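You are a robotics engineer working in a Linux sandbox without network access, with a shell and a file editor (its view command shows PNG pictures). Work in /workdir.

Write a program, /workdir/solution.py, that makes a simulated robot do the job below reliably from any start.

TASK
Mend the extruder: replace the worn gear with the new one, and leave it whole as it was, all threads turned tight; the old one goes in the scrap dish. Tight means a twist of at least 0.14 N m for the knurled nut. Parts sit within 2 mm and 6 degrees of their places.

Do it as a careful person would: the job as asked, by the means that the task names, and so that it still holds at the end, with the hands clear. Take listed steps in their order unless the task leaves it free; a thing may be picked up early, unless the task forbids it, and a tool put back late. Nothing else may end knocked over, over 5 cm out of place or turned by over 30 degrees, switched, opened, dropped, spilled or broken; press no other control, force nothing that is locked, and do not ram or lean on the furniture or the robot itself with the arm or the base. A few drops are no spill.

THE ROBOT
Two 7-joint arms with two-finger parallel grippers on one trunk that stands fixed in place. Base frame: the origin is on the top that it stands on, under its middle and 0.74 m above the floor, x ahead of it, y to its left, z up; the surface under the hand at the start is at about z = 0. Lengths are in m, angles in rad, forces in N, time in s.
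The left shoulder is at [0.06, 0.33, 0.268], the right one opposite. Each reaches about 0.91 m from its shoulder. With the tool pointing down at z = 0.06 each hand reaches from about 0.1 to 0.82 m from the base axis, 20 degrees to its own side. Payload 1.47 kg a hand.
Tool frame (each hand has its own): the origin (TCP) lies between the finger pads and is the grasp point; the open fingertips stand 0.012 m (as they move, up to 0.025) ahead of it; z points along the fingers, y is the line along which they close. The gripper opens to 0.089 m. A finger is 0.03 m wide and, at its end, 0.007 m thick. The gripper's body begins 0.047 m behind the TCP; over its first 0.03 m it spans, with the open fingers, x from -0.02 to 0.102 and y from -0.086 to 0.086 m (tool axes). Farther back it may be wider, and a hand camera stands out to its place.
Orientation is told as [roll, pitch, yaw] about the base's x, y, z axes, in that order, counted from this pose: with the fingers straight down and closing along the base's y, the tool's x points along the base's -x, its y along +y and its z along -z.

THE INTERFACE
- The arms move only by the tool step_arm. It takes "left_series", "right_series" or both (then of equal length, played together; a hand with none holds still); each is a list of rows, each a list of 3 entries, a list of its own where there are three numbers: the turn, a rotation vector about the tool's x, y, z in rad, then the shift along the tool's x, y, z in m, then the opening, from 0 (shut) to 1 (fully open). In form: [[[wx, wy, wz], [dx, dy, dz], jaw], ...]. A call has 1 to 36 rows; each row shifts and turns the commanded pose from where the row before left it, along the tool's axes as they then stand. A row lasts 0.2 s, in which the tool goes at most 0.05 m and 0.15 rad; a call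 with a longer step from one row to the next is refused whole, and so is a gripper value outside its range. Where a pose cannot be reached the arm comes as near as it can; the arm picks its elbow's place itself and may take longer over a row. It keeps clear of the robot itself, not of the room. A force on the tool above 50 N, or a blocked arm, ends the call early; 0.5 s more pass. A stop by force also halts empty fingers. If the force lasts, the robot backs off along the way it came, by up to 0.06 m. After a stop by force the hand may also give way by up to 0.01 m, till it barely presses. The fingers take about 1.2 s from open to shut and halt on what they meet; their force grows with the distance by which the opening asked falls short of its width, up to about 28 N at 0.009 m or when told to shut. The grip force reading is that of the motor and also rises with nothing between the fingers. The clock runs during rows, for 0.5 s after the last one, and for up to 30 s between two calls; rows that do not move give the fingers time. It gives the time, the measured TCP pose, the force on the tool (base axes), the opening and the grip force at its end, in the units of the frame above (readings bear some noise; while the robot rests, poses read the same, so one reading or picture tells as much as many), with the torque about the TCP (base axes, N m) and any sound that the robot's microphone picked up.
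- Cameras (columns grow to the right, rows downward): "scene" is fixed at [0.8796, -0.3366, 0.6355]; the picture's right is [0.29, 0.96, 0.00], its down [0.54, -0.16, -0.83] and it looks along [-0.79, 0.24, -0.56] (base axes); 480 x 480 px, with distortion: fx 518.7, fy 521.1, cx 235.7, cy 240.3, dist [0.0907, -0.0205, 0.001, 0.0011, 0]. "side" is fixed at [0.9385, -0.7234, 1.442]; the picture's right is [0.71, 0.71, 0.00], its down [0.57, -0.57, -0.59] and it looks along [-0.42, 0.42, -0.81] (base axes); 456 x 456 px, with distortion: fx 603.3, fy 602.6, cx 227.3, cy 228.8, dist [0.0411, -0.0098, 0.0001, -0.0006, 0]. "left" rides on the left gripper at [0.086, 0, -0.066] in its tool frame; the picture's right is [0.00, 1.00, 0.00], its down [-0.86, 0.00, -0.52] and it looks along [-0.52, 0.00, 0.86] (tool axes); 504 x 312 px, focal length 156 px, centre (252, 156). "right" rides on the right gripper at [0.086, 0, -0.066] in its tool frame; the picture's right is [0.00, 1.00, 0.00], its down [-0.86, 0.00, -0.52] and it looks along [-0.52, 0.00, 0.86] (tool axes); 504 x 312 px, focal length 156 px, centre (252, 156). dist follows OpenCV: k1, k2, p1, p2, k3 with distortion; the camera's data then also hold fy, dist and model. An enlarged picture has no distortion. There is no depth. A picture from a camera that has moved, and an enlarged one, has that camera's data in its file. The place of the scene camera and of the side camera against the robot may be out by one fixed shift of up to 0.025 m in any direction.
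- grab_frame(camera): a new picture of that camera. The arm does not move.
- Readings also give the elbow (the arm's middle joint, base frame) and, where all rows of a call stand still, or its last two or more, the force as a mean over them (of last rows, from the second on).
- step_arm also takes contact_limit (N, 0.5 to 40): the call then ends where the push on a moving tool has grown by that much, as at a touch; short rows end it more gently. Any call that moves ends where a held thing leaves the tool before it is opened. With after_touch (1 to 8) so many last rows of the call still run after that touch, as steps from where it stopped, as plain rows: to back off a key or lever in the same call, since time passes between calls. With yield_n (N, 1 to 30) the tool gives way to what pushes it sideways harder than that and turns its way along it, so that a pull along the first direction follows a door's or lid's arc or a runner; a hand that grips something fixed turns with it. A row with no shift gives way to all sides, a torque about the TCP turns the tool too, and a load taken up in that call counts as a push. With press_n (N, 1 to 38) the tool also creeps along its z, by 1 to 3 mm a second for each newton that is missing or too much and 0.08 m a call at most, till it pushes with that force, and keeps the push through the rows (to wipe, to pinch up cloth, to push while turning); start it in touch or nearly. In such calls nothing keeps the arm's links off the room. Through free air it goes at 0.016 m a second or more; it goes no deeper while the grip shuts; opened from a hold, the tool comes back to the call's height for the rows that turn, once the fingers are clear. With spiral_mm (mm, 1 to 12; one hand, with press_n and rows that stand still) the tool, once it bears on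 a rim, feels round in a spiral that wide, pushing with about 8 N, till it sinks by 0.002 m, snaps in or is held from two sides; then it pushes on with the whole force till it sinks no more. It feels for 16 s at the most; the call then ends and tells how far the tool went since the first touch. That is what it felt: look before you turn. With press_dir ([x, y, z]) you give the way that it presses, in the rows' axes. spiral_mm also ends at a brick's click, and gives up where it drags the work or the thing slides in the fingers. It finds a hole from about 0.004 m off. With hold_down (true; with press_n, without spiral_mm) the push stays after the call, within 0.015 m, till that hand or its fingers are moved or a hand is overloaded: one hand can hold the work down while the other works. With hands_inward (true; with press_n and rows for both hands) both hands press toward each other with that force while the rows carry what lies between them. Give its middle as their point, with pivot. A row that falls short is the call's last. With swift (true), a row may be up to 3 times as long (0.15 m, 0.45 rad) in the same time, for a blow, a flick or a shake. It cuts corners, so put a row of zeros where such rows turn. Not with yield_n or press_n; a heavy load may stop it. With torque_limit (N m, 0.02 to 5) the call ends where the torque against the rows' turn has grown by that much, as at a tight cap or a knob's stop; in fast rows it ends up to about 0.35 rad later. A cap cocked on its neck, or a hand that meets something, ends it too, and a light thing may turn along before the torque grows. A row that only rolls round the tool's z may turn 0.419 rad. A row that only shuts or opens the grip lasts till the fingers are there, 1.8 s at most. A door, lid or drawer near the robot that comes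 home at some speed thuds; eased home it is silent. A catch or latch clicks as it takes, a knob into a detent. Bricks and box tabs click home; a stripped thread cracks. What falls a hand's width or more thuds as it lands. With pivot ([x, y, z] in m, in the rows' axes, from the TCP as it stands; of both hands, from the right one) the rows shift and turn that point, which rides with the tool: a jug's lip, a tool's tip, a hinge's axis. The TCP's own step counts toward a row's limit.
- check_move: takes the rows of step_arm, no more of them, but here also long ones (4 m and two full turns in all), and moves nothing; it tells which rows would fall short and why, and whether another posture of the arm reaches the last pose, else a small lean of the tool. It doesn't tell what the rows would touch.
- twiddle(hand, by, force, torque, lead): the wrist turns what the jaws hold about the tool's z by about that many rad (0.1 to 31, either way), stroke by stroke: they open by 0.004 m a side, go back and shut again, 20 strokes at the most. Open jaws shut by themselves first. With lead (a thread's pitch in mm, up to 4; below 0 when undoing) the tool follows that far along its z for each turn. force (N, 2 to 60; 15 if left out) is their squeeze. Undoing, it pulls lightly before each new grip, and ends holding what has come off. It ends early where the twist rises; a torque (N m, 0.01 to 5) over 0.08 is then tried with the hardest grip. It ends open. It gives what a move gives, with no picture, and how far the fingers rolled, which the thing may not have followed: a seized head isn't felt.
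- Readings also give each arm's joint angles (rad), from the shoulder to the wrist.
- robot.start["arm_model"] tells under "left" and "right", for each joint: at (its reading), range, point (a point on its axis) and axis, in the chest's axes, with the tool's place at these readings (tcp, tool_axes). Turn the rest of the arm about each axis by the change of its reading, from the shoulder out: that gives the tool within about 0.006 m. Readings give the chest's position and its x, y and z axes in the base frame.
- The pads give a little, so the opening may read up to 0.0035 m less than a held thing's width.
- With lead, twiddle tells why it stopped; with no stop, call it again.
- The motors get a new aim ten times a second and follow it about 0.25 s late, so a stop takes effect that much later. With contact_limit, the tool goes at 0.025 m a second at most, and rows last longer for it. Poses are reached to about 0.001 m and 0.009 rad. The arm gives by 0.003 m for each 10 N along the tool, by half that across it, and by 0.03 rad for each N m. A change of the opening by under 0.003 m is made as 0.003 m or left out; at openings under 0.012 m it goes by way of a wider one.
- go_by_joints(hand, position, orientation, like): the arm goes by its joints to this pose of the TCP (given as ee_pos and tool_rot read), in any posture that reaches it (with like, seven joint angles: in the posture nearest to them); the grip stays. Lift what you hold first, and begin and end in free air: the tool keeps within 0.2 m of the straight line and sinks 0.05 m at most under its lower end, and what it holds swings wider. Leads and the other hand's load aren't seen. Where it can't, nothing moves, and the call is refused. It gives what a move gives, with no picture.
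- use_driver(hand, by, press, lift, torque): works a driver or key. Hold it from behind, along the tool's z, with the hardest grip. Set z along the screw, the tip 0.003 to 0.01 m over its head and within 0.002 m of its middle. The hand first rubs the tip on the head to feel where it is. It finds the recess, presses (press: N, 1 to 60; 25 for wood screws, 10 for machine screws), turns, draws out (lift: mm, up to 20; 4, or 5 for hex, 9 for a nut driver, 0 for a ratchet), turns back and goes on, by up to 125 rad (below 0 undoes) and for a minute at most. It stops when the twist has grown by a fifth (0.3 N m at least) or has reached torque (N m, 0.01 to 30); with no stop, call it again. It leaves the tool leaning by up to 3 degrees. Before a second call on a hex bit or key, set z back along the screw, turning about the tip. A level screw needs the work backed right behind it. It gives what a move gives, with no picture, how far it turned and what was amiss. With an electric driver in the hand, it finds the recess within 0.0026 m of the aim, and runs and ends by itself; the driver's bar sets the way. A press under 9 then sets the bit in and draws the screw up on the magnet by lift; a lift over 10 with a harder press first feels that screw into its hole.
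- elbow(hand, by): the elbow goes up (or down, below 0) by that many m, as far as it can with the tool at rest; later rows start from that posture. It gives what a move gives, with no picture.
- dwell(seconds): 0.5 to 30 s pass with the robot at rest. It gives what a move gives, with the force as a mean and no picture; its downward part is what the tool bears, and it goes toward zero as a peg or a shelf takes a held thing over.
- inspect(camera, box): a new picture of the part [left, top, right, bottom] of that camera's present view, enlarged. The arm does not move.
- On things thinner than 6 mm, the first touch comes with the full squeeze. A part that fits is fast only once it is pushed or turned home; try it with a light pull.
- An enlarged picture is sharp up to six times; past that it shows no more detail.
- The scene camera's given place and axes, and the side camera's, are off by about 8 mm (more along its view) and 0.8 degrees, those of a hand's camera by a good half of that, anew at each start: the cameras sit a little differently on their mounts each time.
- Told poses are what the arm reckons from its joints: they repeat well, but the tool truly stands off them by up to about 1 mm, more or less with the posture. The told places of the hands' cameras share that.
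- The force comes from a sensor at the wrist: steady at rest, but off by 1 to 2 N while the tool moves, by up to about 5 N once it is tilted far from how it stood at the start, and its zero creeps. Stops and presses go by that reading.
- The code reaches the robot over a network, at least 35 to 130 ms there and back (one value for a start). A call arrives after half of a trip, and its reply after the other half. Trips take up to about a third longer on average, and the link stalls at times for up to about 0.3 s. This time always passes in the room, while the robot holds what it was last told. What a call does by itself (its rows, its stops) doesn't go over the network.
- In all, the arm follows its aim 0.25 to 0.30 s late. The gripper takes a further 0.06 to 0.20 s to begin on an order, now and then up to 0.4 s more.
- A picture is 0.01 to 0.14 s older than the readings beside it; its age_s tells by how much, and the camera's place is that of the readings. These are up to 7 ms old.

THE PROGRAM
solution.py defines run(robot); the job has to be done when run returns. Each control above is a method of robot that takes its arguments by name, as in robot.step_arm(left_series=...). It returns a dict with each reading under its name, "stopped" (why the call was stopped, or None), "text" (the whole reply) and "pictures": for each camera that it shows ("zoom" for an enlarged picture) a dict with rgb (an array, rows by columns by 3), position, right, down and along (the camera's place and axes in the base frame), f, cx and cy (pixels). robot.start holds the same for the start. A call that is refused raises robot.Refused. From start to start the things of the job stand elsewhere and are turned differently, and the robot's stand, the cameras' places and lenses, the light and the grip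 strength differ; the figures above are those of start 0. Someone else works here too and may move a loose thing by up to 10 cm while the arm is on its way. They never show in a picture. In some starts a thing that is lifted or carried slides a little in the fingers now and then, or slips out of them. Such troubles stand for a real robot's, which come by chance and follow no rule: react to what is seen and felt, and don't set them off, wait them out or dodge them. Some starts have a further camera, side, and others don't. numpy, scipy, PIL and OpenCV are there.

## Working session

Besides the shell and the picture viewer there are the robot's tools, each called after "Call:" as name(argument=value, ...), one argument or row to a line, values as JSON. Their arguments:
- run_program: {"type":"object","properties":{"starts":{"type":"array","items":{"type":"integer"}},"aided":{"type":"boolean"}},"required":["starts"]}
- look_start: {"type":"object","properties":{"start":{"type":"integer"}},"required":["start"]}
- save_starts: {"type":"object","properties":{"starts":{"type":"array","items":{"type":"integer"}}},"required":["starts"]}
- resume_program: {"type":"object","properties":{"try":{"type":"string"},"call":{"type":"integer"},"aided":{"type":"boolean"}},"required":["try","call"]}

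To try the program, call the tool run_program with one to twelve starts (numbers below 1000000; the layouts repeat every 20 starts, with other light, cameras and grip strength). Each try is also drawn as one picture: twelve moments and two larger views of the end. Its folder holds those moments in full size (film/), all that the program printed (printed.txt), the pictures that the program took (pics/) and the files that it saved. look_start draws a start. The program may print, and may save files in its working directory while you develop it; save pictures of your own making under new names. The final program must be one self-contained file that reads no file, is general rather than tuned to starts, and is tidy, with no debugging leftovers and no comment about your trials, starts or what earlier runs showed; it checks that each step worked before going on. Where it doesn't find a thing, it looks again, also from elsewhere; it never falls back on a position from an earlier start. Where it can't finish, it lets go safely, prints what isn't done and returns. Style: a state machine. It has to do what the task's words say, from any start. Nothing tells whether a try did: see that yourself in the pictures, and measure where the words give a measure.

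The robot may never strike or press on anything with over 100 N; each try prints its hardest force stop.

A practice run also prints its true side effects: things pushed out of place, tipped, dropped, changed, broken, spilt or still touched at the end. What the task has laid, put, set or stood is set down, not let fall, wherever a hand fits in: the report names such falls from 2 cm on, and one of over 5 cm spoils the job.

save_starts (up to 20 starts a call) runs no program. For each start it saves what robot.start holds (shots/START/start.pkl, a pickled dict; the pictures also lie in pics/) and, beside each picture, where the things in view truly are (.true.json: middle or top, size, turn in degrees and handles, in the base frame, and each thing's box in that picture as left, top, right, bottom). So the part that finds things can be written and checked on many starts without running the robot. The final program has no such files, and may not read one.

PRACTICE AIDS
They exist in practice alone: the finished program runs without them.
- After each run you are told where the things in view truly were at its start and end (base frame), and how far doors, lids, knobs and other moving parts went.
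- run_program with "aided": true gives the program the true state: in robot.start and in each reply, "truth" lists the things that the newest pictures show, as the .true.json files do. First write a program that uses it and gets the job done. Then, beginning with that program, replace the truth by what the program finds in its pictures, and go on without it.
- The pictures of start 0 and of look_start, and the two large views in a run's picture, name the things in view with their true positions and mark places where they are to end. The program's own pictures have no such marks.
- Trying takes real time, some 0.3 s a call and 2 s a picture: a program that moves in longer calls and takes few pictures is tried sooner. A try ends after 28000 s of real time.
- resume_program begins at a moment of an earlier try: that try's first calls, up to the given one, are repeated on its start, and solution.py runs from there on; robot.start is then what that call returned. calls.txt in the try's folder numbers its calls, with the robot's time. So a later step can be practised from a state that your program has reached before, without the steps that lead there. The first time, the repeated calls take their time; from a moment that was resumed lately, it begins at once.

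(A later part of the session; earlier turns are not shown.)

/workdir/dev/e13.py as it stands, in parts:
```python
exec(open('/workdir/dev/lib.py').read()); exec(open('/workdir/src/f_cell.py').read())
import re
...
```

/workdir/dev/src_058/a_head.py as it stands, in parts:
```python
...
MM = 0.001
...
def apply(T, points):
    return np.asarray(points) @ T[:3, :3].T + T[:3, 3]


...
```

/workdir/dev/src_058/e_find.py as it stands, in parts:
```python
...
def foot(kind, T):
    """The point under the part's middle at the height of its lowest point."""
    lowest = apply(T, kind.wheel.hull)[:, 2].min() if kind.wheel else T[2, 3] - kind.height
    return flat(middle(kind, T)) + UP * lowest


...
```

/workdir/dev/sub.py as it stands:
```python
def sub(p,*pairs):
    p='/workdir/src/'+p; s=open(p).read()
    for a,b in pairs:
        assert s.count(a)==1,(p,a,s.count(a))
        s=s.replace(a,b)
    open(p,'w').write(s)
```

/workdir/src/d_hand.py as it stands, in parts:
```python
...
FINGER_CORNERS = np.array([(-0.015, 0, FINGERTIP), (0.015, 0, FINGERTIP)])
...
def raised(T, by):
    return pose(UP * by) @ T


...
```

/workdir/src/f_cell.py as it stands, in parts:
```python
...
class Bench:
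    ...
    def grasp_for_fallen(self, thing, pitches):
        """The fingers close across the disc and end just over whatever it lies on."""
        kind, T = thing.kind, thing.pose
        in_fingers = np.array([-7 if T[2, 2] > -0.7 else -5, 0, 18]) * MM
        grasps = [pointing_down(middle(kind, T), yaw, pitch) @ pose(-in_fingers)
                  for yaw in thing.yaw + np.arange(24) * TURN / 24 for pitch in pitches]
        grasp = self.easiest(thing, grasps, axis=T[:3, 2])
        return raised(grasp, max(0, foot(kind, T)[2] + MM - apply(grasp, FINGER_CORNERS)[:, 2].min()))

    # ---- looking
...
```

```bash
cd /workdir && dev/sh 059_start98 570 960 170 | grep -v "detect\|False" | head -190
```

```text
 578.0 . l [ 260. -120.3 145.6] y0.14 wr-1.83 F [-0.1 0.2 0.8] w 0.0422 
 578.0 . r [ 381.2 -549.7 299.9] y0.04 wr-2.31 F [-0.2 -0.4 -0.2] w 0.0889 
 578.0 z [145, 164, 183, 202, 221, 240]
 580.0 . l [ 348.8 -212. 239.4] y0.46 wr-1.57 F [-0.2 0.3 0.8] w 0.0422 
 580.0 z [239, 239, 239, 239, 239, 239, 239, 239, 239, 239, 239, 239, 240]
 583.2 . l [ 348.9 -213.2 240.2] y2.06 wr-0.04 F [-0.1 0.2 0.9] w 0.0422 
 583.2 z [240, 240, 240, 240, 240, 240, 240, 240, 240, 240, 240, 240, 240]
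 586.5 . l [ 349.7 -210.8 238.7] y-2.62 wr1.48 F [-0.3 0.2 1.1] w 0.0422 
 586.5 STATE start_nut 0
 586.5 z [239, 229, 218, 208, 197, 187, 176, 166, 155, 145]
 589.2 . l [ 334.6 -237.5 144. ] y2.43 wr0.35 F [-0.2 0.4 0.8] w 0.0422 
 589.2 z [144, 144, 144, 144, 145]
 590.9 . l [ 280. -298.3 144.3] y1.92 wr-0.01 F [0.1 0. 1. ] w 0.0422 
 590.9 HUNT nut [ 0.28 -0.3 0.008]
 593.7 . l [ 318. -294.1 199.4] y1.96 wr-0.03 F [-0.2 0. 0.9] w 0.0422 
 593.7 z [199, 195, 191, 187, 183, 179, 176, 172, 168, 164, 160, 156, 152, 148, 145]
 604.8 . l [ 357.2 -263.6 144.3] y0.03 wr-1.92 F [-0.3 0.4 0.4] w 0.0422 
 604.8 z [144, 144, 144, 144, 144, 144, 144, 144, 144, 144, 144, 144, 144, 144, 144, 145]
 608.6 . l [ 357.9 -265.4 143.9] y2.04 wr-0.03 F [0. 0.2 0.8] w 0.0422 
 608.6 z [144, 144, 144, 144, 144, 144, 144, 144, 144, 144, 144, 144, 144, 144, 144, 145]
 612.5 . l [ 356.7 -264.5 144.4] y-2.25 wr1.84 F [-0.4 0.2 0.9] w 0.0422 
 623.2 . l [ 319. -210.2 144.7] y-2.26 wr1.82 F [-0.6 0. 1.1] w 0.0422 
 623.2 z [144, 144, 144, 144, 144, 144, 144, 144, 144, 144, 144, 144, 144, 144, 144, 145]
 627.0 . l [ 319.5 -210.7 144.6] y2.02 wr-0.05 F [-0.3 0.3 1. ] w 0.0422 
 627.0 z [145, 145, 145, 145, 145, 145, 145, 145, 145, 145, 145, 145, 145, 145, 145, 145]
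 630.9 . l [ 320.5 -210.3 144.3] y0.02 wr-1.93 F [-0.2 0.9 0.8] w 0.0422 
 641.9 . l [ 318.2 -299.5 145.2] y-0.04 wr-1.93 F [-0.1 0.3 1. ] w 0.0422 
 641.9 z [144, 144, 144, 144, 144, 144, 144, 144, 144, 144, 144, 144, 144, 144, 144, 145]
 645.7 . l [ 317.7 -299.5 144.3] y1.96 wr-0.05 F [-0.3 0.2 0.8] w 0.0422 
 645.7 z [144, 144, 144, 144, 144, 144, 144, 144, 144, 144, 144, 144, 144, 144, 144, 145]
 649.5 . l [ 319. -298.1 144.5] y-2.32 wr1.83 F [-0.3 0.4 0.6] w 0.0422 
 649.5 accept nut v19 True q0.66 [ 279.33 -315.95 10.06] yaw 130.4 tilt [-2.4 57.2]
 660.9 . l [ 318.9 -298.1 144.8] y-2.33 wr1.83 F [-0.3 0.6 0.8] w 0.0 
 660.9 z [144, 144, 144, 144, 144, 144, 144, 144, 144, 144, 144, 144, 144, 144, 144, 144, 144, 144, 144, 144, 144, 144, 144, 144, 144, 144, 144, 145]
 667.0 . l [ 277.8 -321.8 145.3] y0.53 wr-1.48 F [0.1 0.1 0.9] w 0.0 
 670.7 . l [ 277.5 -321.9 67.4] y0.52 wr-1.53 F [0.3 0.2 1. ] w 0.0 
 673.6 . l [ 277.2 -322. 48.8] y0.52 wr-1.54 F [0. 0. 1.6] w 0.0 r 11  FORCE 
 677.0 . l [ 317.9 -321.4 40.9] y0.52 wr-1.58 F [-0.1 0.1 0.8] w 0.0 
 677.0 z [40, 45, 50, 55, 60, 65, 70]
 678.9 . l [ 317.8 -321.5 70.3] y0.52 wr-1.57 F [-0.1 0.2 0.8] w 0.0 
 678.9 TROUBLE start_nut Trouble('the nut lay hemmed in')
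 678.9 STATE recover 0
 680.1 . l [ 317.7 -321.5 70. ] y0.52 wr-1.56 F [-0.2 0.1 0.9] w 0.008 
 683.8 . l [ 317.8 -321.4 145.6] y0.52 wr-1.52 F [-0.3 0.2 0.7] w 0.008 
 683.8 STATE start_nut 0
 683.8 z [145, 145, 145, 145, 145, 145, 145, 145, 145, 145, 145, 145, 145, 145, 145, 145, 145]
 687.7 . l [ 335.7 -239.2 145.1] y2.42 wr0.31 F [-0.5 0.2 0.6] w 0.008 
 687.7 z [145, 145, 145, 145, 145, 145, 145, 145, 145, 145, 145, 145, 145]
 691.1 . l [ 317. -289.4 143.5] y-2.32 wr1.83 F [-0.4 0.6 0.8] w 0.008 
 691.1 z [144, 144, 144, 144, 144, 144, 144, 144, 144, 144, 144, 144, 144, 144, 144, 145]
 694.9 . l [ 316.1 -289.5 143.4] y1.96 wr-0.04 F [-0.6 0.1 0.7] w 0.008 
 694.9 z [143, 143, 144, 144, 144, 144, 144, 144, 144, 144, 144, 144, 144, 144, 144, 145]
 698.7 . l [ 318.8 -289.6 145.1] y-0.04 wr-1.92 F [-0.5 0.3 0.9] w 0.008 
 698.7 HUNT nut [ 0.3195 -0.3209 0.0101]
 698.7 z [145, 149, 153, 156, 160, 163, 167, 171, 174, 178, 181, 185, 189, 192, 196, 200]
 712.8 . l [ 316.9 -291.6 198.5] y1.96 wr-0.04 F [-0.3 0.4 0.3] w 0.008 
 712.8 z [199, 195, 191, 188, 184, 181, 177, 173, 170, 166, 163, 159, 155, 152, 148, 145]
 724.0 . l [ 319.1 -298.3 145.3] y-0.04 wr-1.92 F [-0.6 0.3 0.9] w 0.008 
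 724.0 z [145, 145, 145, 145, 145, 145, 145, 145, 145, 145, 145, 145, 145, 145, 145, 145]
 727.8 . l [ 319.2 -299.1 144.5] y1.96 wr-0.05 F [-0.3 0.4 0.7] w 0.008 
 727.8 z [145, 145, 145, 145, 145, 145, 145, 145, 145, 145, 145, 145, 145, 145, 145, 145]
 731.6 . l [ 318.7 -299. 145.3] y-2.32 wr1.85 F [-0.5 0.4 0.6] w 0.008 
 731.6 accept nut v32 True q0.65 [ 279.94 -316.84 10.06] yaw -151.8 tilt [-5.5 57. ]
 743.0 . l [ 318.6 -299.2 144.4] y-2.32 wr1.85 F [-0.4 0.3 0.5] w 0.0338 
 743.0 z [144, 144, 144, 144, 144, 144, 144, 144, 144, 144, 144, 144, 144, 144, 144, 144, 144, 144, 144, 144, 144, 145]
 748.0 . l [ 278.5 -303.2 145.7] y1.67 wr-0.33 F [-0.5 0.5 0.8] w 0.0338 
 752.5 . l [ 278.6 -303.6 48.9] y1.67 wr-0.34 F [-0.3 0.3 0.6] w 0.0338 
 754.6 . l [ 279.9 -318.1 28.8] y1.67 wr-0.33 F [-0.3 0.5 1.4] w 0.0338 r 5  FORCE 
 756.1 . l [ 280.1 -318. 29.3] y1.67 wr-0.34 F [0.3 0.5 2.4] w 0.0213 
 758.1 . l [ 279.8 -317. 48.7] y1.67 wr-0.33 F [-0.4 0.5 0.4] w 0.0213 
 758.1 grip nut v34 True q0.70 [ 11.8 -0.64 -16.81] yaw -90.3 tilt [47.1 0.2] | at [ 279.84 -316.98 28.88]
 758.1 CARRY nut [ 279. -317. 49.] -> [361. 120. 80.]
 758.1 z [49, 73, 97, 121, 145, 145, 114, 129, 139, 139, 139, 134, 134, 134, 134, 134, 134, 134, 134, 129, 114, 145, 145, 145, 145, 114, 84, 64, 64, 64, 64, 64, 64, 64, 6
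 759.9 . l [ 279.2 -317.1 131.5] y1.67 wr-0.31 F [-0.4 0.5 0.3] w 0.0 r 4  the held thing left the tool 
 759.9 TROUBLE start_nut Trouble the held thing left the tool; the commanded pose is now the measured one')
 759.9 STATE recover 0
 761.3 . l [ 279.3 -317.2 131.7] y1.67 wr-0.31 F [-0.5 0.5 0.6] w 0.0338 
 762.4 . l [ 279.3 -317.2 131.7] y1.67 wr-0.31 F [-0.4 0.5 0.7] w 0.0422 
 763.7 . l [ 279.1 -316.6 144.6] y1.67 wr-0.31 F [-0.4 0.5 0.5] w 0.0422 
 763.7 STATE start_nut 0
 763.7 z [144, 144, 144, 144, 144, 144, 144, 144, 144, 144, 145]
 766.3 . l [ 335.3 -239.7 145.4] y2.43 wr0.41 F [-0.2 0.3 0.4] w 0.0422 
 766.3 z [146, 146, 145, 145, 145, 145, 145, 145, 145, 145, 145, 145]
 769.4 . l [ 319.2 -297.8 144. ] y-2.32 wr1.92 F [0. 0.4 0.6] w 0.0422 
 769.4 z [144, 144, 144, 144, 144, 144, 144, 144, 144, 144, 144, 144, 144, 144, 144, 145]
 773.2 . l [ 316.4 -299.4 144.6] y1.96 wr0.04 F [-0.5 0.4 0.7] w 0.0422 
 773.2 z [145, 145, 145, 145, 145, 145, 145, 145, 145, 145, 145, 145, 145, 145, 145, 145]
 777.0 . l [ 319.7 -297.9 144.1] y-0.04 wr-1.84 F [-0.2 0.6 0.6] w 0.0422 
 777.0 HUNT nut [ 0.2802 -0.3218 0.1109]
 777.0 z [144, 148, 152, 155, 159, 163, 166, 170, 174, 177, 181, 185, 188, 192, 196, 200]
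 790.5 . l [ 318.1 -300.3 200.1] y1.96 wr0.04 F [0. 0.4 0.5] w 0.0422 
 790.5 z [200, 196, 192, 189, 185, 181, 178, 174, 170, 167, 163, 159, 156, 152, 148, 145]
 795.1 . l [ 318.3 -293.3 144.3] y-2.32 wr1.92 F [-0.4 0.6 0.5] w 0.0422 
 795.1 z [145, 145, 145, 145, 145, 145, 145, 145, 145, 145, 145, 145, 145, 145, 145, 145]
 798.9 . l [ 315.7 -292.5 143.3] y1.96 wr0.05 F [-0.4 0.4 0.2] w 0.0422 
 798.9 z [144, 144, 144, 144, 144, 144, 144, 144, 144, 144, 144, 144, 144, 144, 144, 145]
 802.7 . l [ 318.4 -292.6 144.5] y-0.04 wr-1.83 F [-0.3 0.6 0.5] w 0.0422 
 802.7 accept nut v42 True q0.92 [ 279.48 -300.11 -1.26] yaw 168.7 tilt [0.4 0.4]
 813.2 . l [ 318.3 -292.6 144.6] y-0.04 wr-1.83 F [-0.2 0.6 0.3] w 0.0338 
 813.2 z [144, 144, 144, 144, 144, 144, 144, 144, 145]
 815.5 . l [ 285.3 -294.8 145. ] y0.78 wr-1.19 F [-0.1 0.3 0.5] w 0.0338 
 819.9 . l [ 284.7 -295.3 50.9] y0.77 wr-1.22 F [0. 0.1 0.8] w 0.0338 
 821.5 . l [ 279.7 -300.4 27.9] y0.77 wr-1.21 F [-0.5 0.5 2.1] w 0.0338 
 823.0 . l [ 279.9 -300.6 28.4] y0.77 wr-1.21 F [-0.5 0.5 3.3] w 0.022 
 825.1 . l [ 280.1 -300. 47.6] y0.77 wr-1.20 F [-0.2 0.3 0.4] w 0.022 
 825.1 grip nut v44 True q0.80 [ 8.45 -0.67 -29.54] yaw 125.8 tilt [17. -0.2] | at [ 280.06 -300.72 17.13]
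 825.1 CARRY nut [ 280. -300. 48.] -> [360. 116. 80.]
 825.1 z [47, 72, 96, 120, 145, 145, 127, 127, 132, 132, 132, 132, 132, 132, 132, 132, 132, 127, 117, 145, 145, 145, 145, 145, 114, 84, 67, 67, 67, 67, 67, 67, 67, 67, 67
 833.3 . l [366.3 94.3 65.6] y1.19 wr-1.31 F [-0.3 0.4 0.3] w 0.0213 
 834.3 . l [360.6 115.9 77.8] y1.22 wr-1.33 F [-0.4 0.2 0.4] w 0.0213 
 835.7 . l [359.8 116.2 80.3] y1.22 wr-1.87 F [-0.7 0.4 0.2] w 0.0213 
 837.9 . l [359.4 115.4 40.5] y1.22 wr-1.95 F [-0.3 0.2 0.6] w 0.0213 
 840.0 . l [359.7 115.6 31.3] y1.22 wr-1.98 F [-0.3 0.5 1.3] w 0.0213 r 7  FORCE 
 841.0 . l [359.6 115.7 31.3] y1.22 wr-2.00 F [-0.2 0.5 0.8] w 0.0285 
 841.0 z [31, 35, 39, 44, 48, 52, 57, 61]
 843.1 . l [359.4 115.9 61.4] y1.22 wr-1.93 F [-0.2 0.3 0.4] w 0.0285 
 843.9 . l [360.1 116.1 80. ] y1.22 wr-1.87 F [-0.2 0.1 0.6] w 0.0285 
 845.2 . l [360.1 115.8 80. ] y1.22 wr-1.32 F [-0.4 0.6 0.5] w 0.0285 
 846.2 . l [358.9 115.4 144.6] y1.22 wr-1.38 F [-0.6 0.5 0.4] w 0.0285 
 847.1 . l [360.8 115. 145. ] y1.22 wr-1.37 F [-0.4 0.4 0.5] w 0.0285 
 847.1 accept nut v45 True q0.77 [360.24 115.99 -2.6 ] yaw -171.5 tilt [0. 0.1]
 849.6 . l [360.8 115.1 145.2] y1.22 wr-1.37 F [-0.2 0.4 0.6] w 0.0334 
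 849.6 z [145, 145, 145, 145, 145, 145, 145, 145, 145, 145, 145, 145, 145, 145, 145, 145, 145, 145, 145, 145, 145, 145, 145, 145, 145]
 855.1 . l [364.8 128.8 145. ] y-1.91 wr1.41 F [-0.5 0.5 0.5] w 0.0334 
 859.5 . l [365.4 128.5 50.6] y-1.92 wr1.37 F [-0.3 0.2 0.9] w 0.0334 
 861.6 . l [362.6 124.5 27.2] y-1.92 wr1.40 F [-0.2 0.6 1.4] w 0.0334 r 6  FORCE 
 861.6 TROUBLE start_nut Trouble('a finger met something beside the nut')
 861.6 STATE recover 0
 862.9 . l [362.6 124.5 27.2] y-1.92 wr1.40 F [-0.2 0.6 0.5] w 0.0414 
 868.3 . l [362.2 123.8 144.8] y-1.92 wr1.42 F [-0.5 0.5 0.4] w 0.0414 
 868.3 STATE start_nut 0
 868.3 z [144, 144, 144, 144, 144, 144, 144, 144, 144, 144, 144, 144, 144, 144, 144, 144, 145]
 872.3 . l [ 336.2 -240. 144.4] y2.43 wr0.68 F [-0.6 0.6 0.6] w 0.0414 
 872.3 z [145, 145, 145, 145, 145, 145, 145, 145, 145, 145, 145, 145, 145, 145, 145, 145]
 876.6 . l [360.1 117.1 144. ] y-1.76 wr1.89 F [-0.4 0.2 0.4] w 0.0414 
 876.6 z [144, 144, 144, 144, 144, 144, 144, 144, 144, 144, 144, 144, 144, 144, 144, 145]
 880.5 . l [359.5 116.2 143.9] y2.52 wr-0.05 F [-0.5 0.5 0.4] w 0.0414 
 880.5 z [144, 144, 144, 144, 144, 144, 144, 144, 144, 144, 144, 144, 144, 144, 144, 145]
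 884.2 . l [360.2 117.4 143.5] y0.52 wr-2.00 F [-0.3 0.4 0.5] w 0.0414 
 884.2 accept nut v48 True q0.83 [359.86 115.27 -1.04] yaw 173.3 tilt [ 0.2 -0.4]
 895.4 . l [360.5 117.6 143.5] y0.52 wr-2.00 F [-0.2 0.4 0.3] w 0.0 
 895.4 z [143, 143, 143, 143, 144, 144, 144, 144, 144, 144, 144, 144, 145]
 898.5 . l [365. 106.2 144.9] y2.10 wr-0.45 F [-0.3 0.5 0.3] w 0.0 
 902.6 . l [365. 106.3 57.2] y2.09 wr-0.41 F [-0.2 0.6 0.6] w 0.0 
 905.7 . l [365.1 106.1 37.5] y2.09 wr-0.39 F [-0.2 0.3 1.1] w 0.0 r 12  FORCE 
 909.1 . l [405. 107.3 30.6] y2.09 wr-0.43 F [-0.3 0.7 0.5] w 0.0 
 909.1 z [30, 34, 39, 43, 47, 52, 56, 60]
 911.2 . l [404.9 107. 60.9] y2.09 wr-0.45 F [-0.4 0.6 0.4] w 0.0 
 911.2 TROUBLE start_nut Trouble('the nut lay hemmed in')
 911.2 STATE recover 0
 912.5 . l [405. 107. 60.9] y2.09 wr-0.45 F [0. 0.6 0.5] w 0.008 
 916.5 . l [404.5 107.4 144.4] y2.09 wr-0.49 F [-0.4 0.4 0.4] w 0.008 
 916.5 STATE start_nut 0
 916.5 z [144, 144, 144, 144, 144, 144, 144, 144, 144, 144, 144, 145]
 919.5 . l [ 335.2 -239.9 143.8] y2.43 wr0.52 F [-0.2 0.4 0.1] w 0.008 
 919.5 z [145, 145, 145, 145, 145, 145, 145, 145, 145, 145, 145, 145, 145, 145, 145, 145, 145]
 923.7 . l [400.2 116.9 144.9] y-1.70 wr2.02 F [-0.2 0.2 0.2] w 0.008 
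 923.7 z [145, 145, 145, 145, 145, 145, 145, 145, 145, 145, 145, 145, 145, 145, 145, 145]
 927.5 . l [398.6 116.1 145.2] y2.57 wr0.01 F [-0.1 0.2 0.3] w 0.008 
 927.5 z [146, 145, 145, 145, 145, 145, 145, 145, 145, 145, 145, 145, 145, 145, 145, 145]
 931.3 . l [399.2 116.8 143.7] y0.58 wr-1.96 F [-0.3 0.3 0.5] w 0.008 
 931.3 HUNT nut [0.3998 0.1153 0.004 ]
 931.3 z [143, 147, 151, 155, 158, 162, 166, 170, 173, 177, 181, 185, 188, 192, 196, 200]
 945.0 . l [400.5 115.2 198.9] y2.59 wr0.04 F [-0.3 0.5 0.2] w 0.008 
 945.0 z [199, 195, 191, 187, 184, 180, 176, 172, 168, 164, 160, 156, 152, 148, 145]
 949.4 . l [367.6 117.6 144.4] y-1.75 wr1.99 F [-0.2 0.3 0.4] w 0.008 
 949.4 z [145, 145, 145, 145, 145, 145, 145, 145, 145, 145, 145, 145, 145, 145, 145, 145]
 953.2 . l [366.6 116.6 144.1] y2.53 wr0.02 F [-0.1 0.5 0.3] w 0.008 
 953.2 z [144, 144, 144, 144, 144, 144, 144, 144, 144, 144, 144, 144, 144, 144, 144, 145]
 957.0 . l [367.8 117.9 144.4] y0.54 wr-1.92 F [-0.1 0.4 0.3] w 0.008 
 957.0 accept nut v57 True q0.84 [368.56 114.95 -0.94] yaw 173.9 tilt [ 0.2 -0.9]
```

View /workdir/runs/059_start98/film.png

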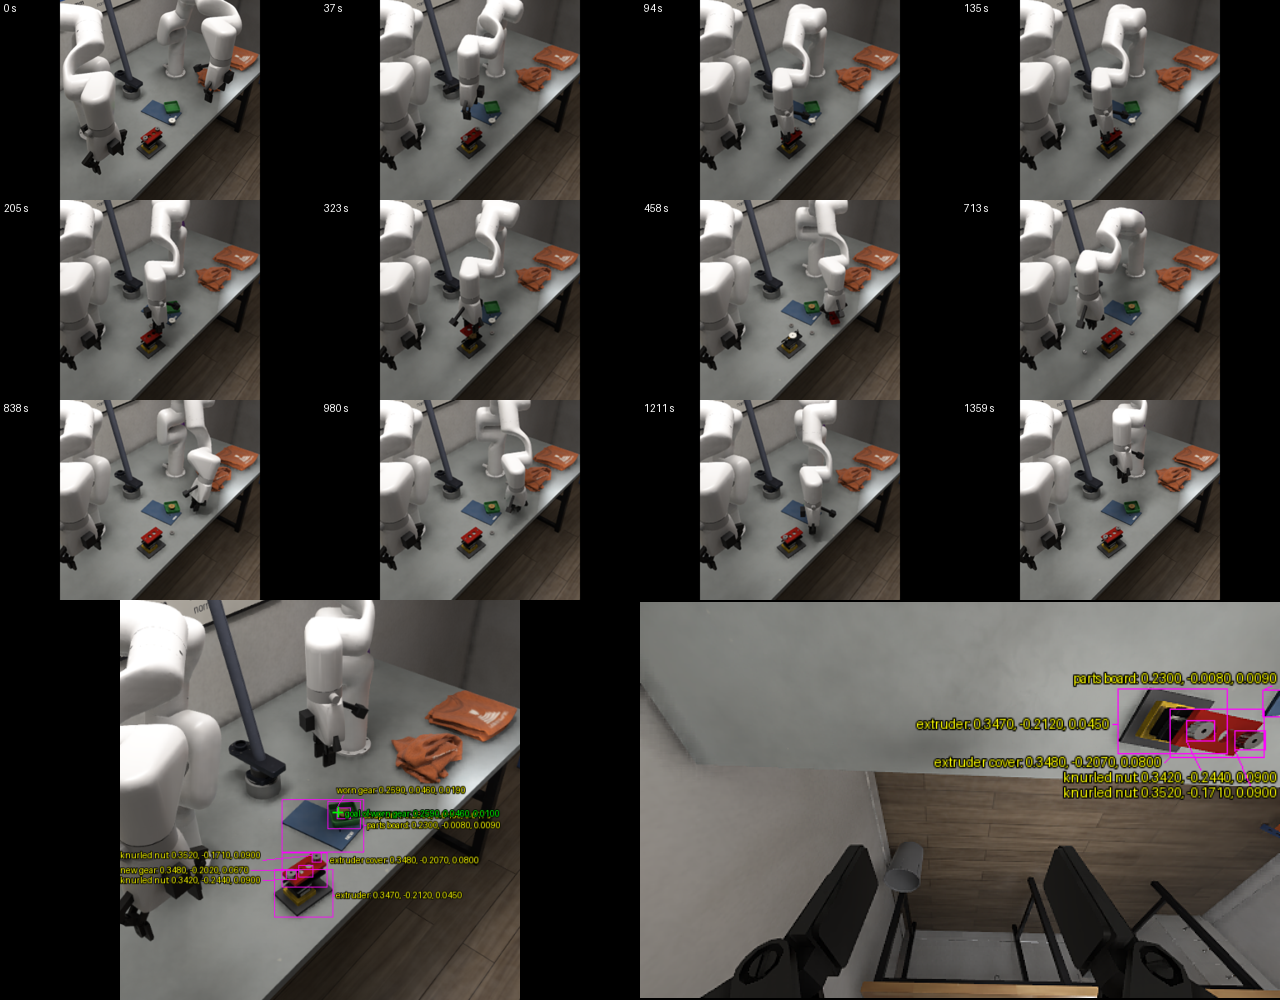

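```bash
cd /workdir && dev/sh 059_start98 960 1260 200 | grep -v "detect\|False" | awk '$1<1075 || ($1>1180 && $1<1225)' | head -150
```

```text
 968.0 . l [367.8 118. 144.3] y0.54 wr-1.92 F [-0.2 0.2 0.1] w 0.0338 
 968.0 z [144, 144, 144, 144, 144, 144, 144, 144, 144, 144, 144, 145]
 970.8 . l [371.4 101.7 145. ] y1.80 wr-0.56 F [-0.4 0.4 0.2] w 0.0338 
 975.3 . l [371.5 102.1 51. ] y1.79 wr-0.54 F [-0.2 0.4 0.4] w 0.0338 
 976.9 . l [371. 106.5 27.5] y1.80 wr-0.56 F [-0.3 0.4 0.3] w 0.0338 
 978.2 . l [371.1 106.5 27.8] y1.80 wr-0.56 F [0.2 0.2 1.3] w 0.0217 
 980.3 . l [371. 106.5 47.6] y1.80 wr-0.56 F [-0.4 0.2 0. ] w 0.0217 
 980.3 grip nut v59 True q0.73 [ 3.97 -0.7 -31.23] yaw 70.8 tilt [-11.2 -0.2] | at [369.05 114.94 18.1 ]
 980.3 CARRY nut [371. 105. 48.] -> [395. 167. 80.]
 980.3 z [47, 62, 62, 62, 67, 67, 80]
 982.5 . l [395.4 169.2 79.9] y1.33 wr-1.34 F [-0.1 0.1 0.3] w 0.0217 
 982.5 z [79, 79, 79, 79, 79, 79, 79, 79, 79, 80]
 985.0 . l [395. 167. 79.4] y1.33 wr-2.84 F [ 0. -0.1 0.7] w 0.0217 
 987.4 . l [394.5 167.2 36.2] y1.33 wr-2.92 F [-0.2 0. 0.7] w 0.0217 
 989.6 . l [394.4 166.9 24.9] y1.33 wr-2.94 F [-0.3 -0.4 1.3] w 0.0217 r 7  FORCE 
 990.8 . l [393.9 167.5 24.9] y1.33 wr-2.94 F [-0.3 -0.1 0.8] w 0.0277 
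 990.8 z [24, 29, 33, 37, 42, 46, 50, 54]
 992.9 . l [393.9 166.9 55. ] y1.33 wr-2.88 F [-0.4 -0.1 0.5] w 0.0277 
 993.7 . l [394.1 167.6 79.9] y1.33 wr-2.83 F [-0.4 0. 0.7] w 0.0277 
 993.7 z [79, 79, 79, 79, 79, 79, 79, 79, 79, 80]
 996.2 . l [395.9 166.9 79.9] y1.33 wr-1.34 F [-0.4 0.1 0.3] w 0.0277 
 997.2 . l [395.5 167.6 145.4] y1.33 wr-1.30 F [-0.5 0.4 0.3] w 0.0277 
 997.2 z [145, 145, 145, 145, 145, 145, 145]
 999.1 . l [390.2 144.8 144.5] y0.63 wr-1.95 F [-0.1 0.4 0.7] w 0.0277 
 999.1 z [144, 144, 144, 144, 144, 144, 144, 144, 144, 144, 144, 144, 144, 144, 144, 145]
 1002.9 . l [390.7 144.6 144.1] y2.62 wr0.02 F [-0.3 0.4 0.2] w 0.0277 
 1002.9 z [144, 144, 144, 144, 144, 144, 144, 144, 144, 144, 144, 144, 144, 144, 144, 145]
 1006.8 . l [389.6 146.5 144. ] y-1.65 wr2.00 F [-0.6 0.4 0.4] w 0.0277 
 1006.8 accept nut v61 True q0.70 [388.84 142.94 9.69] yaw 75.8 tilt [-13.3 -55.7]
 1017.7 . l [389.1 146.2 144. ] y-1.65 wr2.00 F [-0.6 0.5 0.4] w 0.0334 
 1017.7 z [144, 144, 144, 144, 144, 144, 144, 144, 144, 144, 144, 144, 144, 144, 144, 144, 144, 144, 144, 144, 144, 144, 144, 144, 144, 145]
 1023.5 . l [386.5 132.8 144.8] y1.33 wr-1.02 F [-0.4 0.5 0.3] w 0.0334 
 1028.0 . l [386.7 133.2 50.7] y1.34 wr-0.94 F [-0.5 0.4 0.3] w 0.0334 
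 1029.6 . l [387.8 137.3 27.4] y1.34 wr-0.92 F [-0.7 0.4 0.8] w 0.0334 
 1031.1 . l [387.9 137.2 27.9] y1.34 wr-0.91 F [-0.2 0.2 2. ] w 0.0213 
 1033.1 . l [387.6 137.3 46.6] y1.34 wr-0.94 F [-0.6 0.2 -0.2] w 0.0213 
 1033.1 grip nut v63 True q0.73 [ 3.27 -0.62 -20.52] yaw -37.3 tilt [-56.2 0.6] | at [389.21 143.45 27.33]
 1033.1 CARRY nut [387. 136. 47.] -> [393. 162. 80.]
 1033.1 z [46, 66, 66, 66, 80]
 1034.9 . l [393.8 162.5 80.3] y1.33 wr-1.35 F [-0.3 0.4 -0.1] w 0.0213 
 1034.9 z [80, 80, 80, 80, 80, 80, 80, 80, 80, 80]
 1037.5 . l [393.9 161.7 80.4] y1.33 wr-2.81 F [-0.6 -0.5 0.8] w 0.0213 
 1039.9 . l [393.5 162.2 33.9] y1.33 wr-2.91 F [-0.2 -0.2 0.7] w 0.0213 
 1042.2 . l [393.9 162. 23.8] y1.33 wr-2.93 F [0. 0. 1.4] w 0.0213 r 7  FORCE 
 1043.8 . l [393.1 161.3 23.5] y1.33 wr-2.93 F [-0.3 0. 0.8] w 0.0285 
 1043.8 z [23, 27, 32, 36, 40, 44, 49, 53]
 1045.8 . l [393.2 162.4 53.4] y1.33 wr-2.87 F [-0.5 0. 0.7] w 0.0285 
 1046.8 . l [393.5 161.8 80. ] y1.32 wr-2.82 F [-0.4 0.1 0.7] w 0.0285 
 1046.8 z [80, 80, 80, 80, 80, 80, 80, 80, 80, 80]
 1049.3 . l [393.6 161.3 80.8] y1.33 wr-1.33 F [-0.7 0.1 0.3] w 0.0285 
 1050.3 . l [393.3 161.9 144.4] y1.33 wr-1.31 F [-0.6 0.6 0.3] w 0.0285 
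 1051.2 . l [390.8 144.3 145.9] y1.40 wr-1.20 F [-0.5 0.3 0.5] w 0.0285 
 1051.2 accept nut v64 True q0.76 [390.06 148.97 9.71] yaw 0.9 tilt [ 0. -0.5]
 1052.5 . l [390.6 144.6 145.5] y1.40 wr-1.21 F [-0.5 0.3 0.4] w 0.0346 
 1053.3 . l [389.7 149. 144.4] y1.41 wr-1.20 F [-0.2 0.4 0.5] w 0.0346 
 1057.8 . l [390.2 149.1 49.4] y1.41 wr-1.24 F [-0.6 0.2 0.2] w 0.0346 
 1059.4 . l [390. 148.4 25.2] y1.42 wr-1.25 F [-0.4 0.3 0.7] w 0.0346 
 1059.4 accept nut v65 True q0.96 [390.08 147.83 11.39] yaw 0.8 tilt [ 0.1 -0. ]
 1060.5 . l [390.3 147.9 25.1] y1.41 wr-1.26 F [-0.4 0.5 0.7] w 0.0346 
 1062.0 . l [390.3 148.2 26.3] y1.41 wr-1.26 F [-0.7 0.6 0.8] w 0.0217 
 1064.0 . l [390.7 148.7 46.6] y1.41 wr-1.25 F [-0.6 0.4 0.2] w 0.0217 
 1064.0 grip nut v66 True q0.84 [ 0.45 -0.69 -15.41] yaw -79.4 tilt [-0.3 -0.2] | at [390.69 148.19 31.68]
 1064.0 CARRY nut [390. 148. 47.] -> [ 338. -262. 145.]
 1064.0 z [47, 62, 62, 62, 62, 62, 62, 62, 62, 62, 62, 62, 62, 62, 62, 62, 62, 62, 84, 114, 145, 145, 145, 145, 145, 122, 127, 127, 132, 132, 132, 127, 132, 132, 132, 145]
 1072.1 . l [ 339.8 -261.3 141.6] y-2.13 wr2.04 F [-0.6 0.5 0.1] w 0.0217 
 1072.1 stud [ 346.99 -247.62 95.6 ] by cover [ 346.84 -248.53 95.6 ]
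 1072.1 grip nut v68 True q0.88 [ 0.7 -0.67 -15.65] yaw -79.4 tilt [-0.6 -0.2] | at [ 339.53 -262.46 127.47]
 1072.1 THREAD_ON [ 346.99 -247.62 95.6 ]
 1072.1 CARRY nut [ 340. -262. 143.] -> [ 348. -248. 121.]
 1074.7 . l [ 347.1 -247.1 130.6] y-2.12 wr2.02 F [-0.6 0.3 0.5] w 0.0217 
 1180.9 . l [ 344.4 -246.2 109.3] y-2.06 wr2.08 F [-0.8 0.2 0.7] w 0.0217 r 2  the torque grew by the amount asked 
 1181.9 . l [ 344.3 -246.1 109.3] y-2.06 wr2.08 F [-0.3 0.1 0.5] w 0.0312 
 1183.3 . l [ 344.7 -246.1 109.3] y-2.94 wr1.27 F [-0.3 0.3 0.8] w 0.0315 
 1183.3 accept nut v81 True q0.90 [ 344.08 -247.6 95.61] yaw -25.8 tilt [0.3 0. ]
 1184.4 . l [ 343.1 -246.3 110.4] y-2.94 wr1.27 F [-0.4 0.4 0.7] w 0.0315 
 1185.8 . l [ 343.3 -246.8 110.5] y-2.94 wr1.27 F [ 0.4 -1.9 0.7] w 0.0217 
 1198.0 . l [ 343.4 -246.7 110.3] y3.12 wr1.07 F [-0.3 0.1 0.6] w 0.0334 the twist at the wrist rose to the torque asked for ['fingers rolled: 0.035', 'strokes: 2']
 1198.8 . l [ 343.4 -246.7 110.3] y3.12 wr1.07 F [-0.5 0.3 0.6] w 0.0334 
 1200.1 . l [ 343.3 -246.6 140.1] y3.12 wr1.07 F [-0.3 0.2 0.6] w 0.0334 
 1200.1 STATE start_nut 1
 1200.1 z [140, 141, 142, 143, 144, 145]
 1201.9 . l [ 339.9 -165.8 145. ] y2.50 wr0.42 F [-0.5 0. 0.9] w 0.0334 
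 1201.9 z [145, 145, 145, 145, 145, 145, 145, 145, 145, 145, 145]
 1204.9 . l [369.9 -89.1 145.8] y-2.45 wr1.59 F [-0.5 0.1 0.7] w 0.0334 
 1204.9 accept nut v83 True q0.99 [368.85 -90.92 11.7 ] yaw 2.8 tilt [0.7 0.3]
 1206.0 . l [370.1 -89.2 145.8] y-2.45 wr1.59 F [-0.5 0. 0.8] w 0.0334 
 1206.8 . l [369. -90.7 144.7] y-2.39 wr1.65 F [-0.4 0.3 0.8] w 0.0334 
 1211.2 . l [368.6 -90.6 51.7] y-2.39 wr1.61 F [-0.6 0.2 0.7] w 0.0334 
 1213.1 . l [369. -91. 26.7] y-2.39 wr1.60 F [-0.5 0.3 1. ] w 0.0334 
 1213.1 accept nut v84 True q0.95 [369.79 -90.68 11.7 ] yaw 2.9 tilt [0.3 0. ]
 1214.2 . l [369.3 -89.4 25.4] y-2.39 wr1.59 F [-0.6 0.1 0.7] w 0.0334 
 1215.6 . l [369.3 -89.5 25.4] y-2.39 wr1.59 F [-0.5 0.1 0.8] w 0.022 
 1217.7 . l [369.5 -89.9 46.2] y-2.39 wr1.60 F [-0.4 0.1 0.4] w 0.022 
 1217.7 grip nut v85 True q0.90 [ 0.52 -0.53 -14.78] yaw 140.1 tilt [-0.3 0.9] | at [369.93 -91.05 32.16]
 1217.7 CARRY nut [371. -91. 47.] -> [ 347. -189. 145.]
 1217.7 z [46, 71, 95, 120, 145, 145, 114, 121, 126, 131, 131, 131, 131, 131, 145]
 1221.4 . l [ 345. -188.1 143.2] y-1.96 wr2.18 F [-0.4 0.1 0.7] w 0.0213 
 1221.4 stud [ 353.45 -174.53 95.6 ] by cover [ 354.09 -174.47 95.6 ]
 1221.4 grip nut v87 True q0.86 [ -0.02 -0.57 -14.22] yaw 148.5 tilt [0.1 0.8] | at [ 345.59 -188.56 130.02]
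 1221.4 THREAD_ON [ 353.45 -174.53 95.6 ]
 1221.4 CARRY nut [ 346. -189. 144.] -> [ 354. -175. 119.]
 1223.2 . l [ 353.2 -173.6 128.5] y-1.96 wr2.17 F [-0.5 0.2 0.8] w 0.0213 
 1224.5 . l [ 352.9 -174.5 119.3] y-1.95 wr2.16 F [-0.6 0.2 0.6] w 0.0213 
 1224.5 AIM [ 353.45 -174.53 102.5 ]
```

```bash
cd /workdir && python3 - <<'E'
import sys; sys.path.insert(0,'dev')
from sub import sub
sub('f_cell.py',('''        return raised(grasp, max(0, foot(kind, T)[2] + MM - apply(grasp, FINGER_CORNERS)[:, 2].min()))
''','''        floor = max(foot(kind, T)[2], self.table) + MM
        return raised(grasp, max(0, floor - apply(grasp, FINGER_CORNERS)[:, 2].min()))
'''))
E
dev/build.sh; cp -r src dev/src_060
```

```text
1764 solution.py
```

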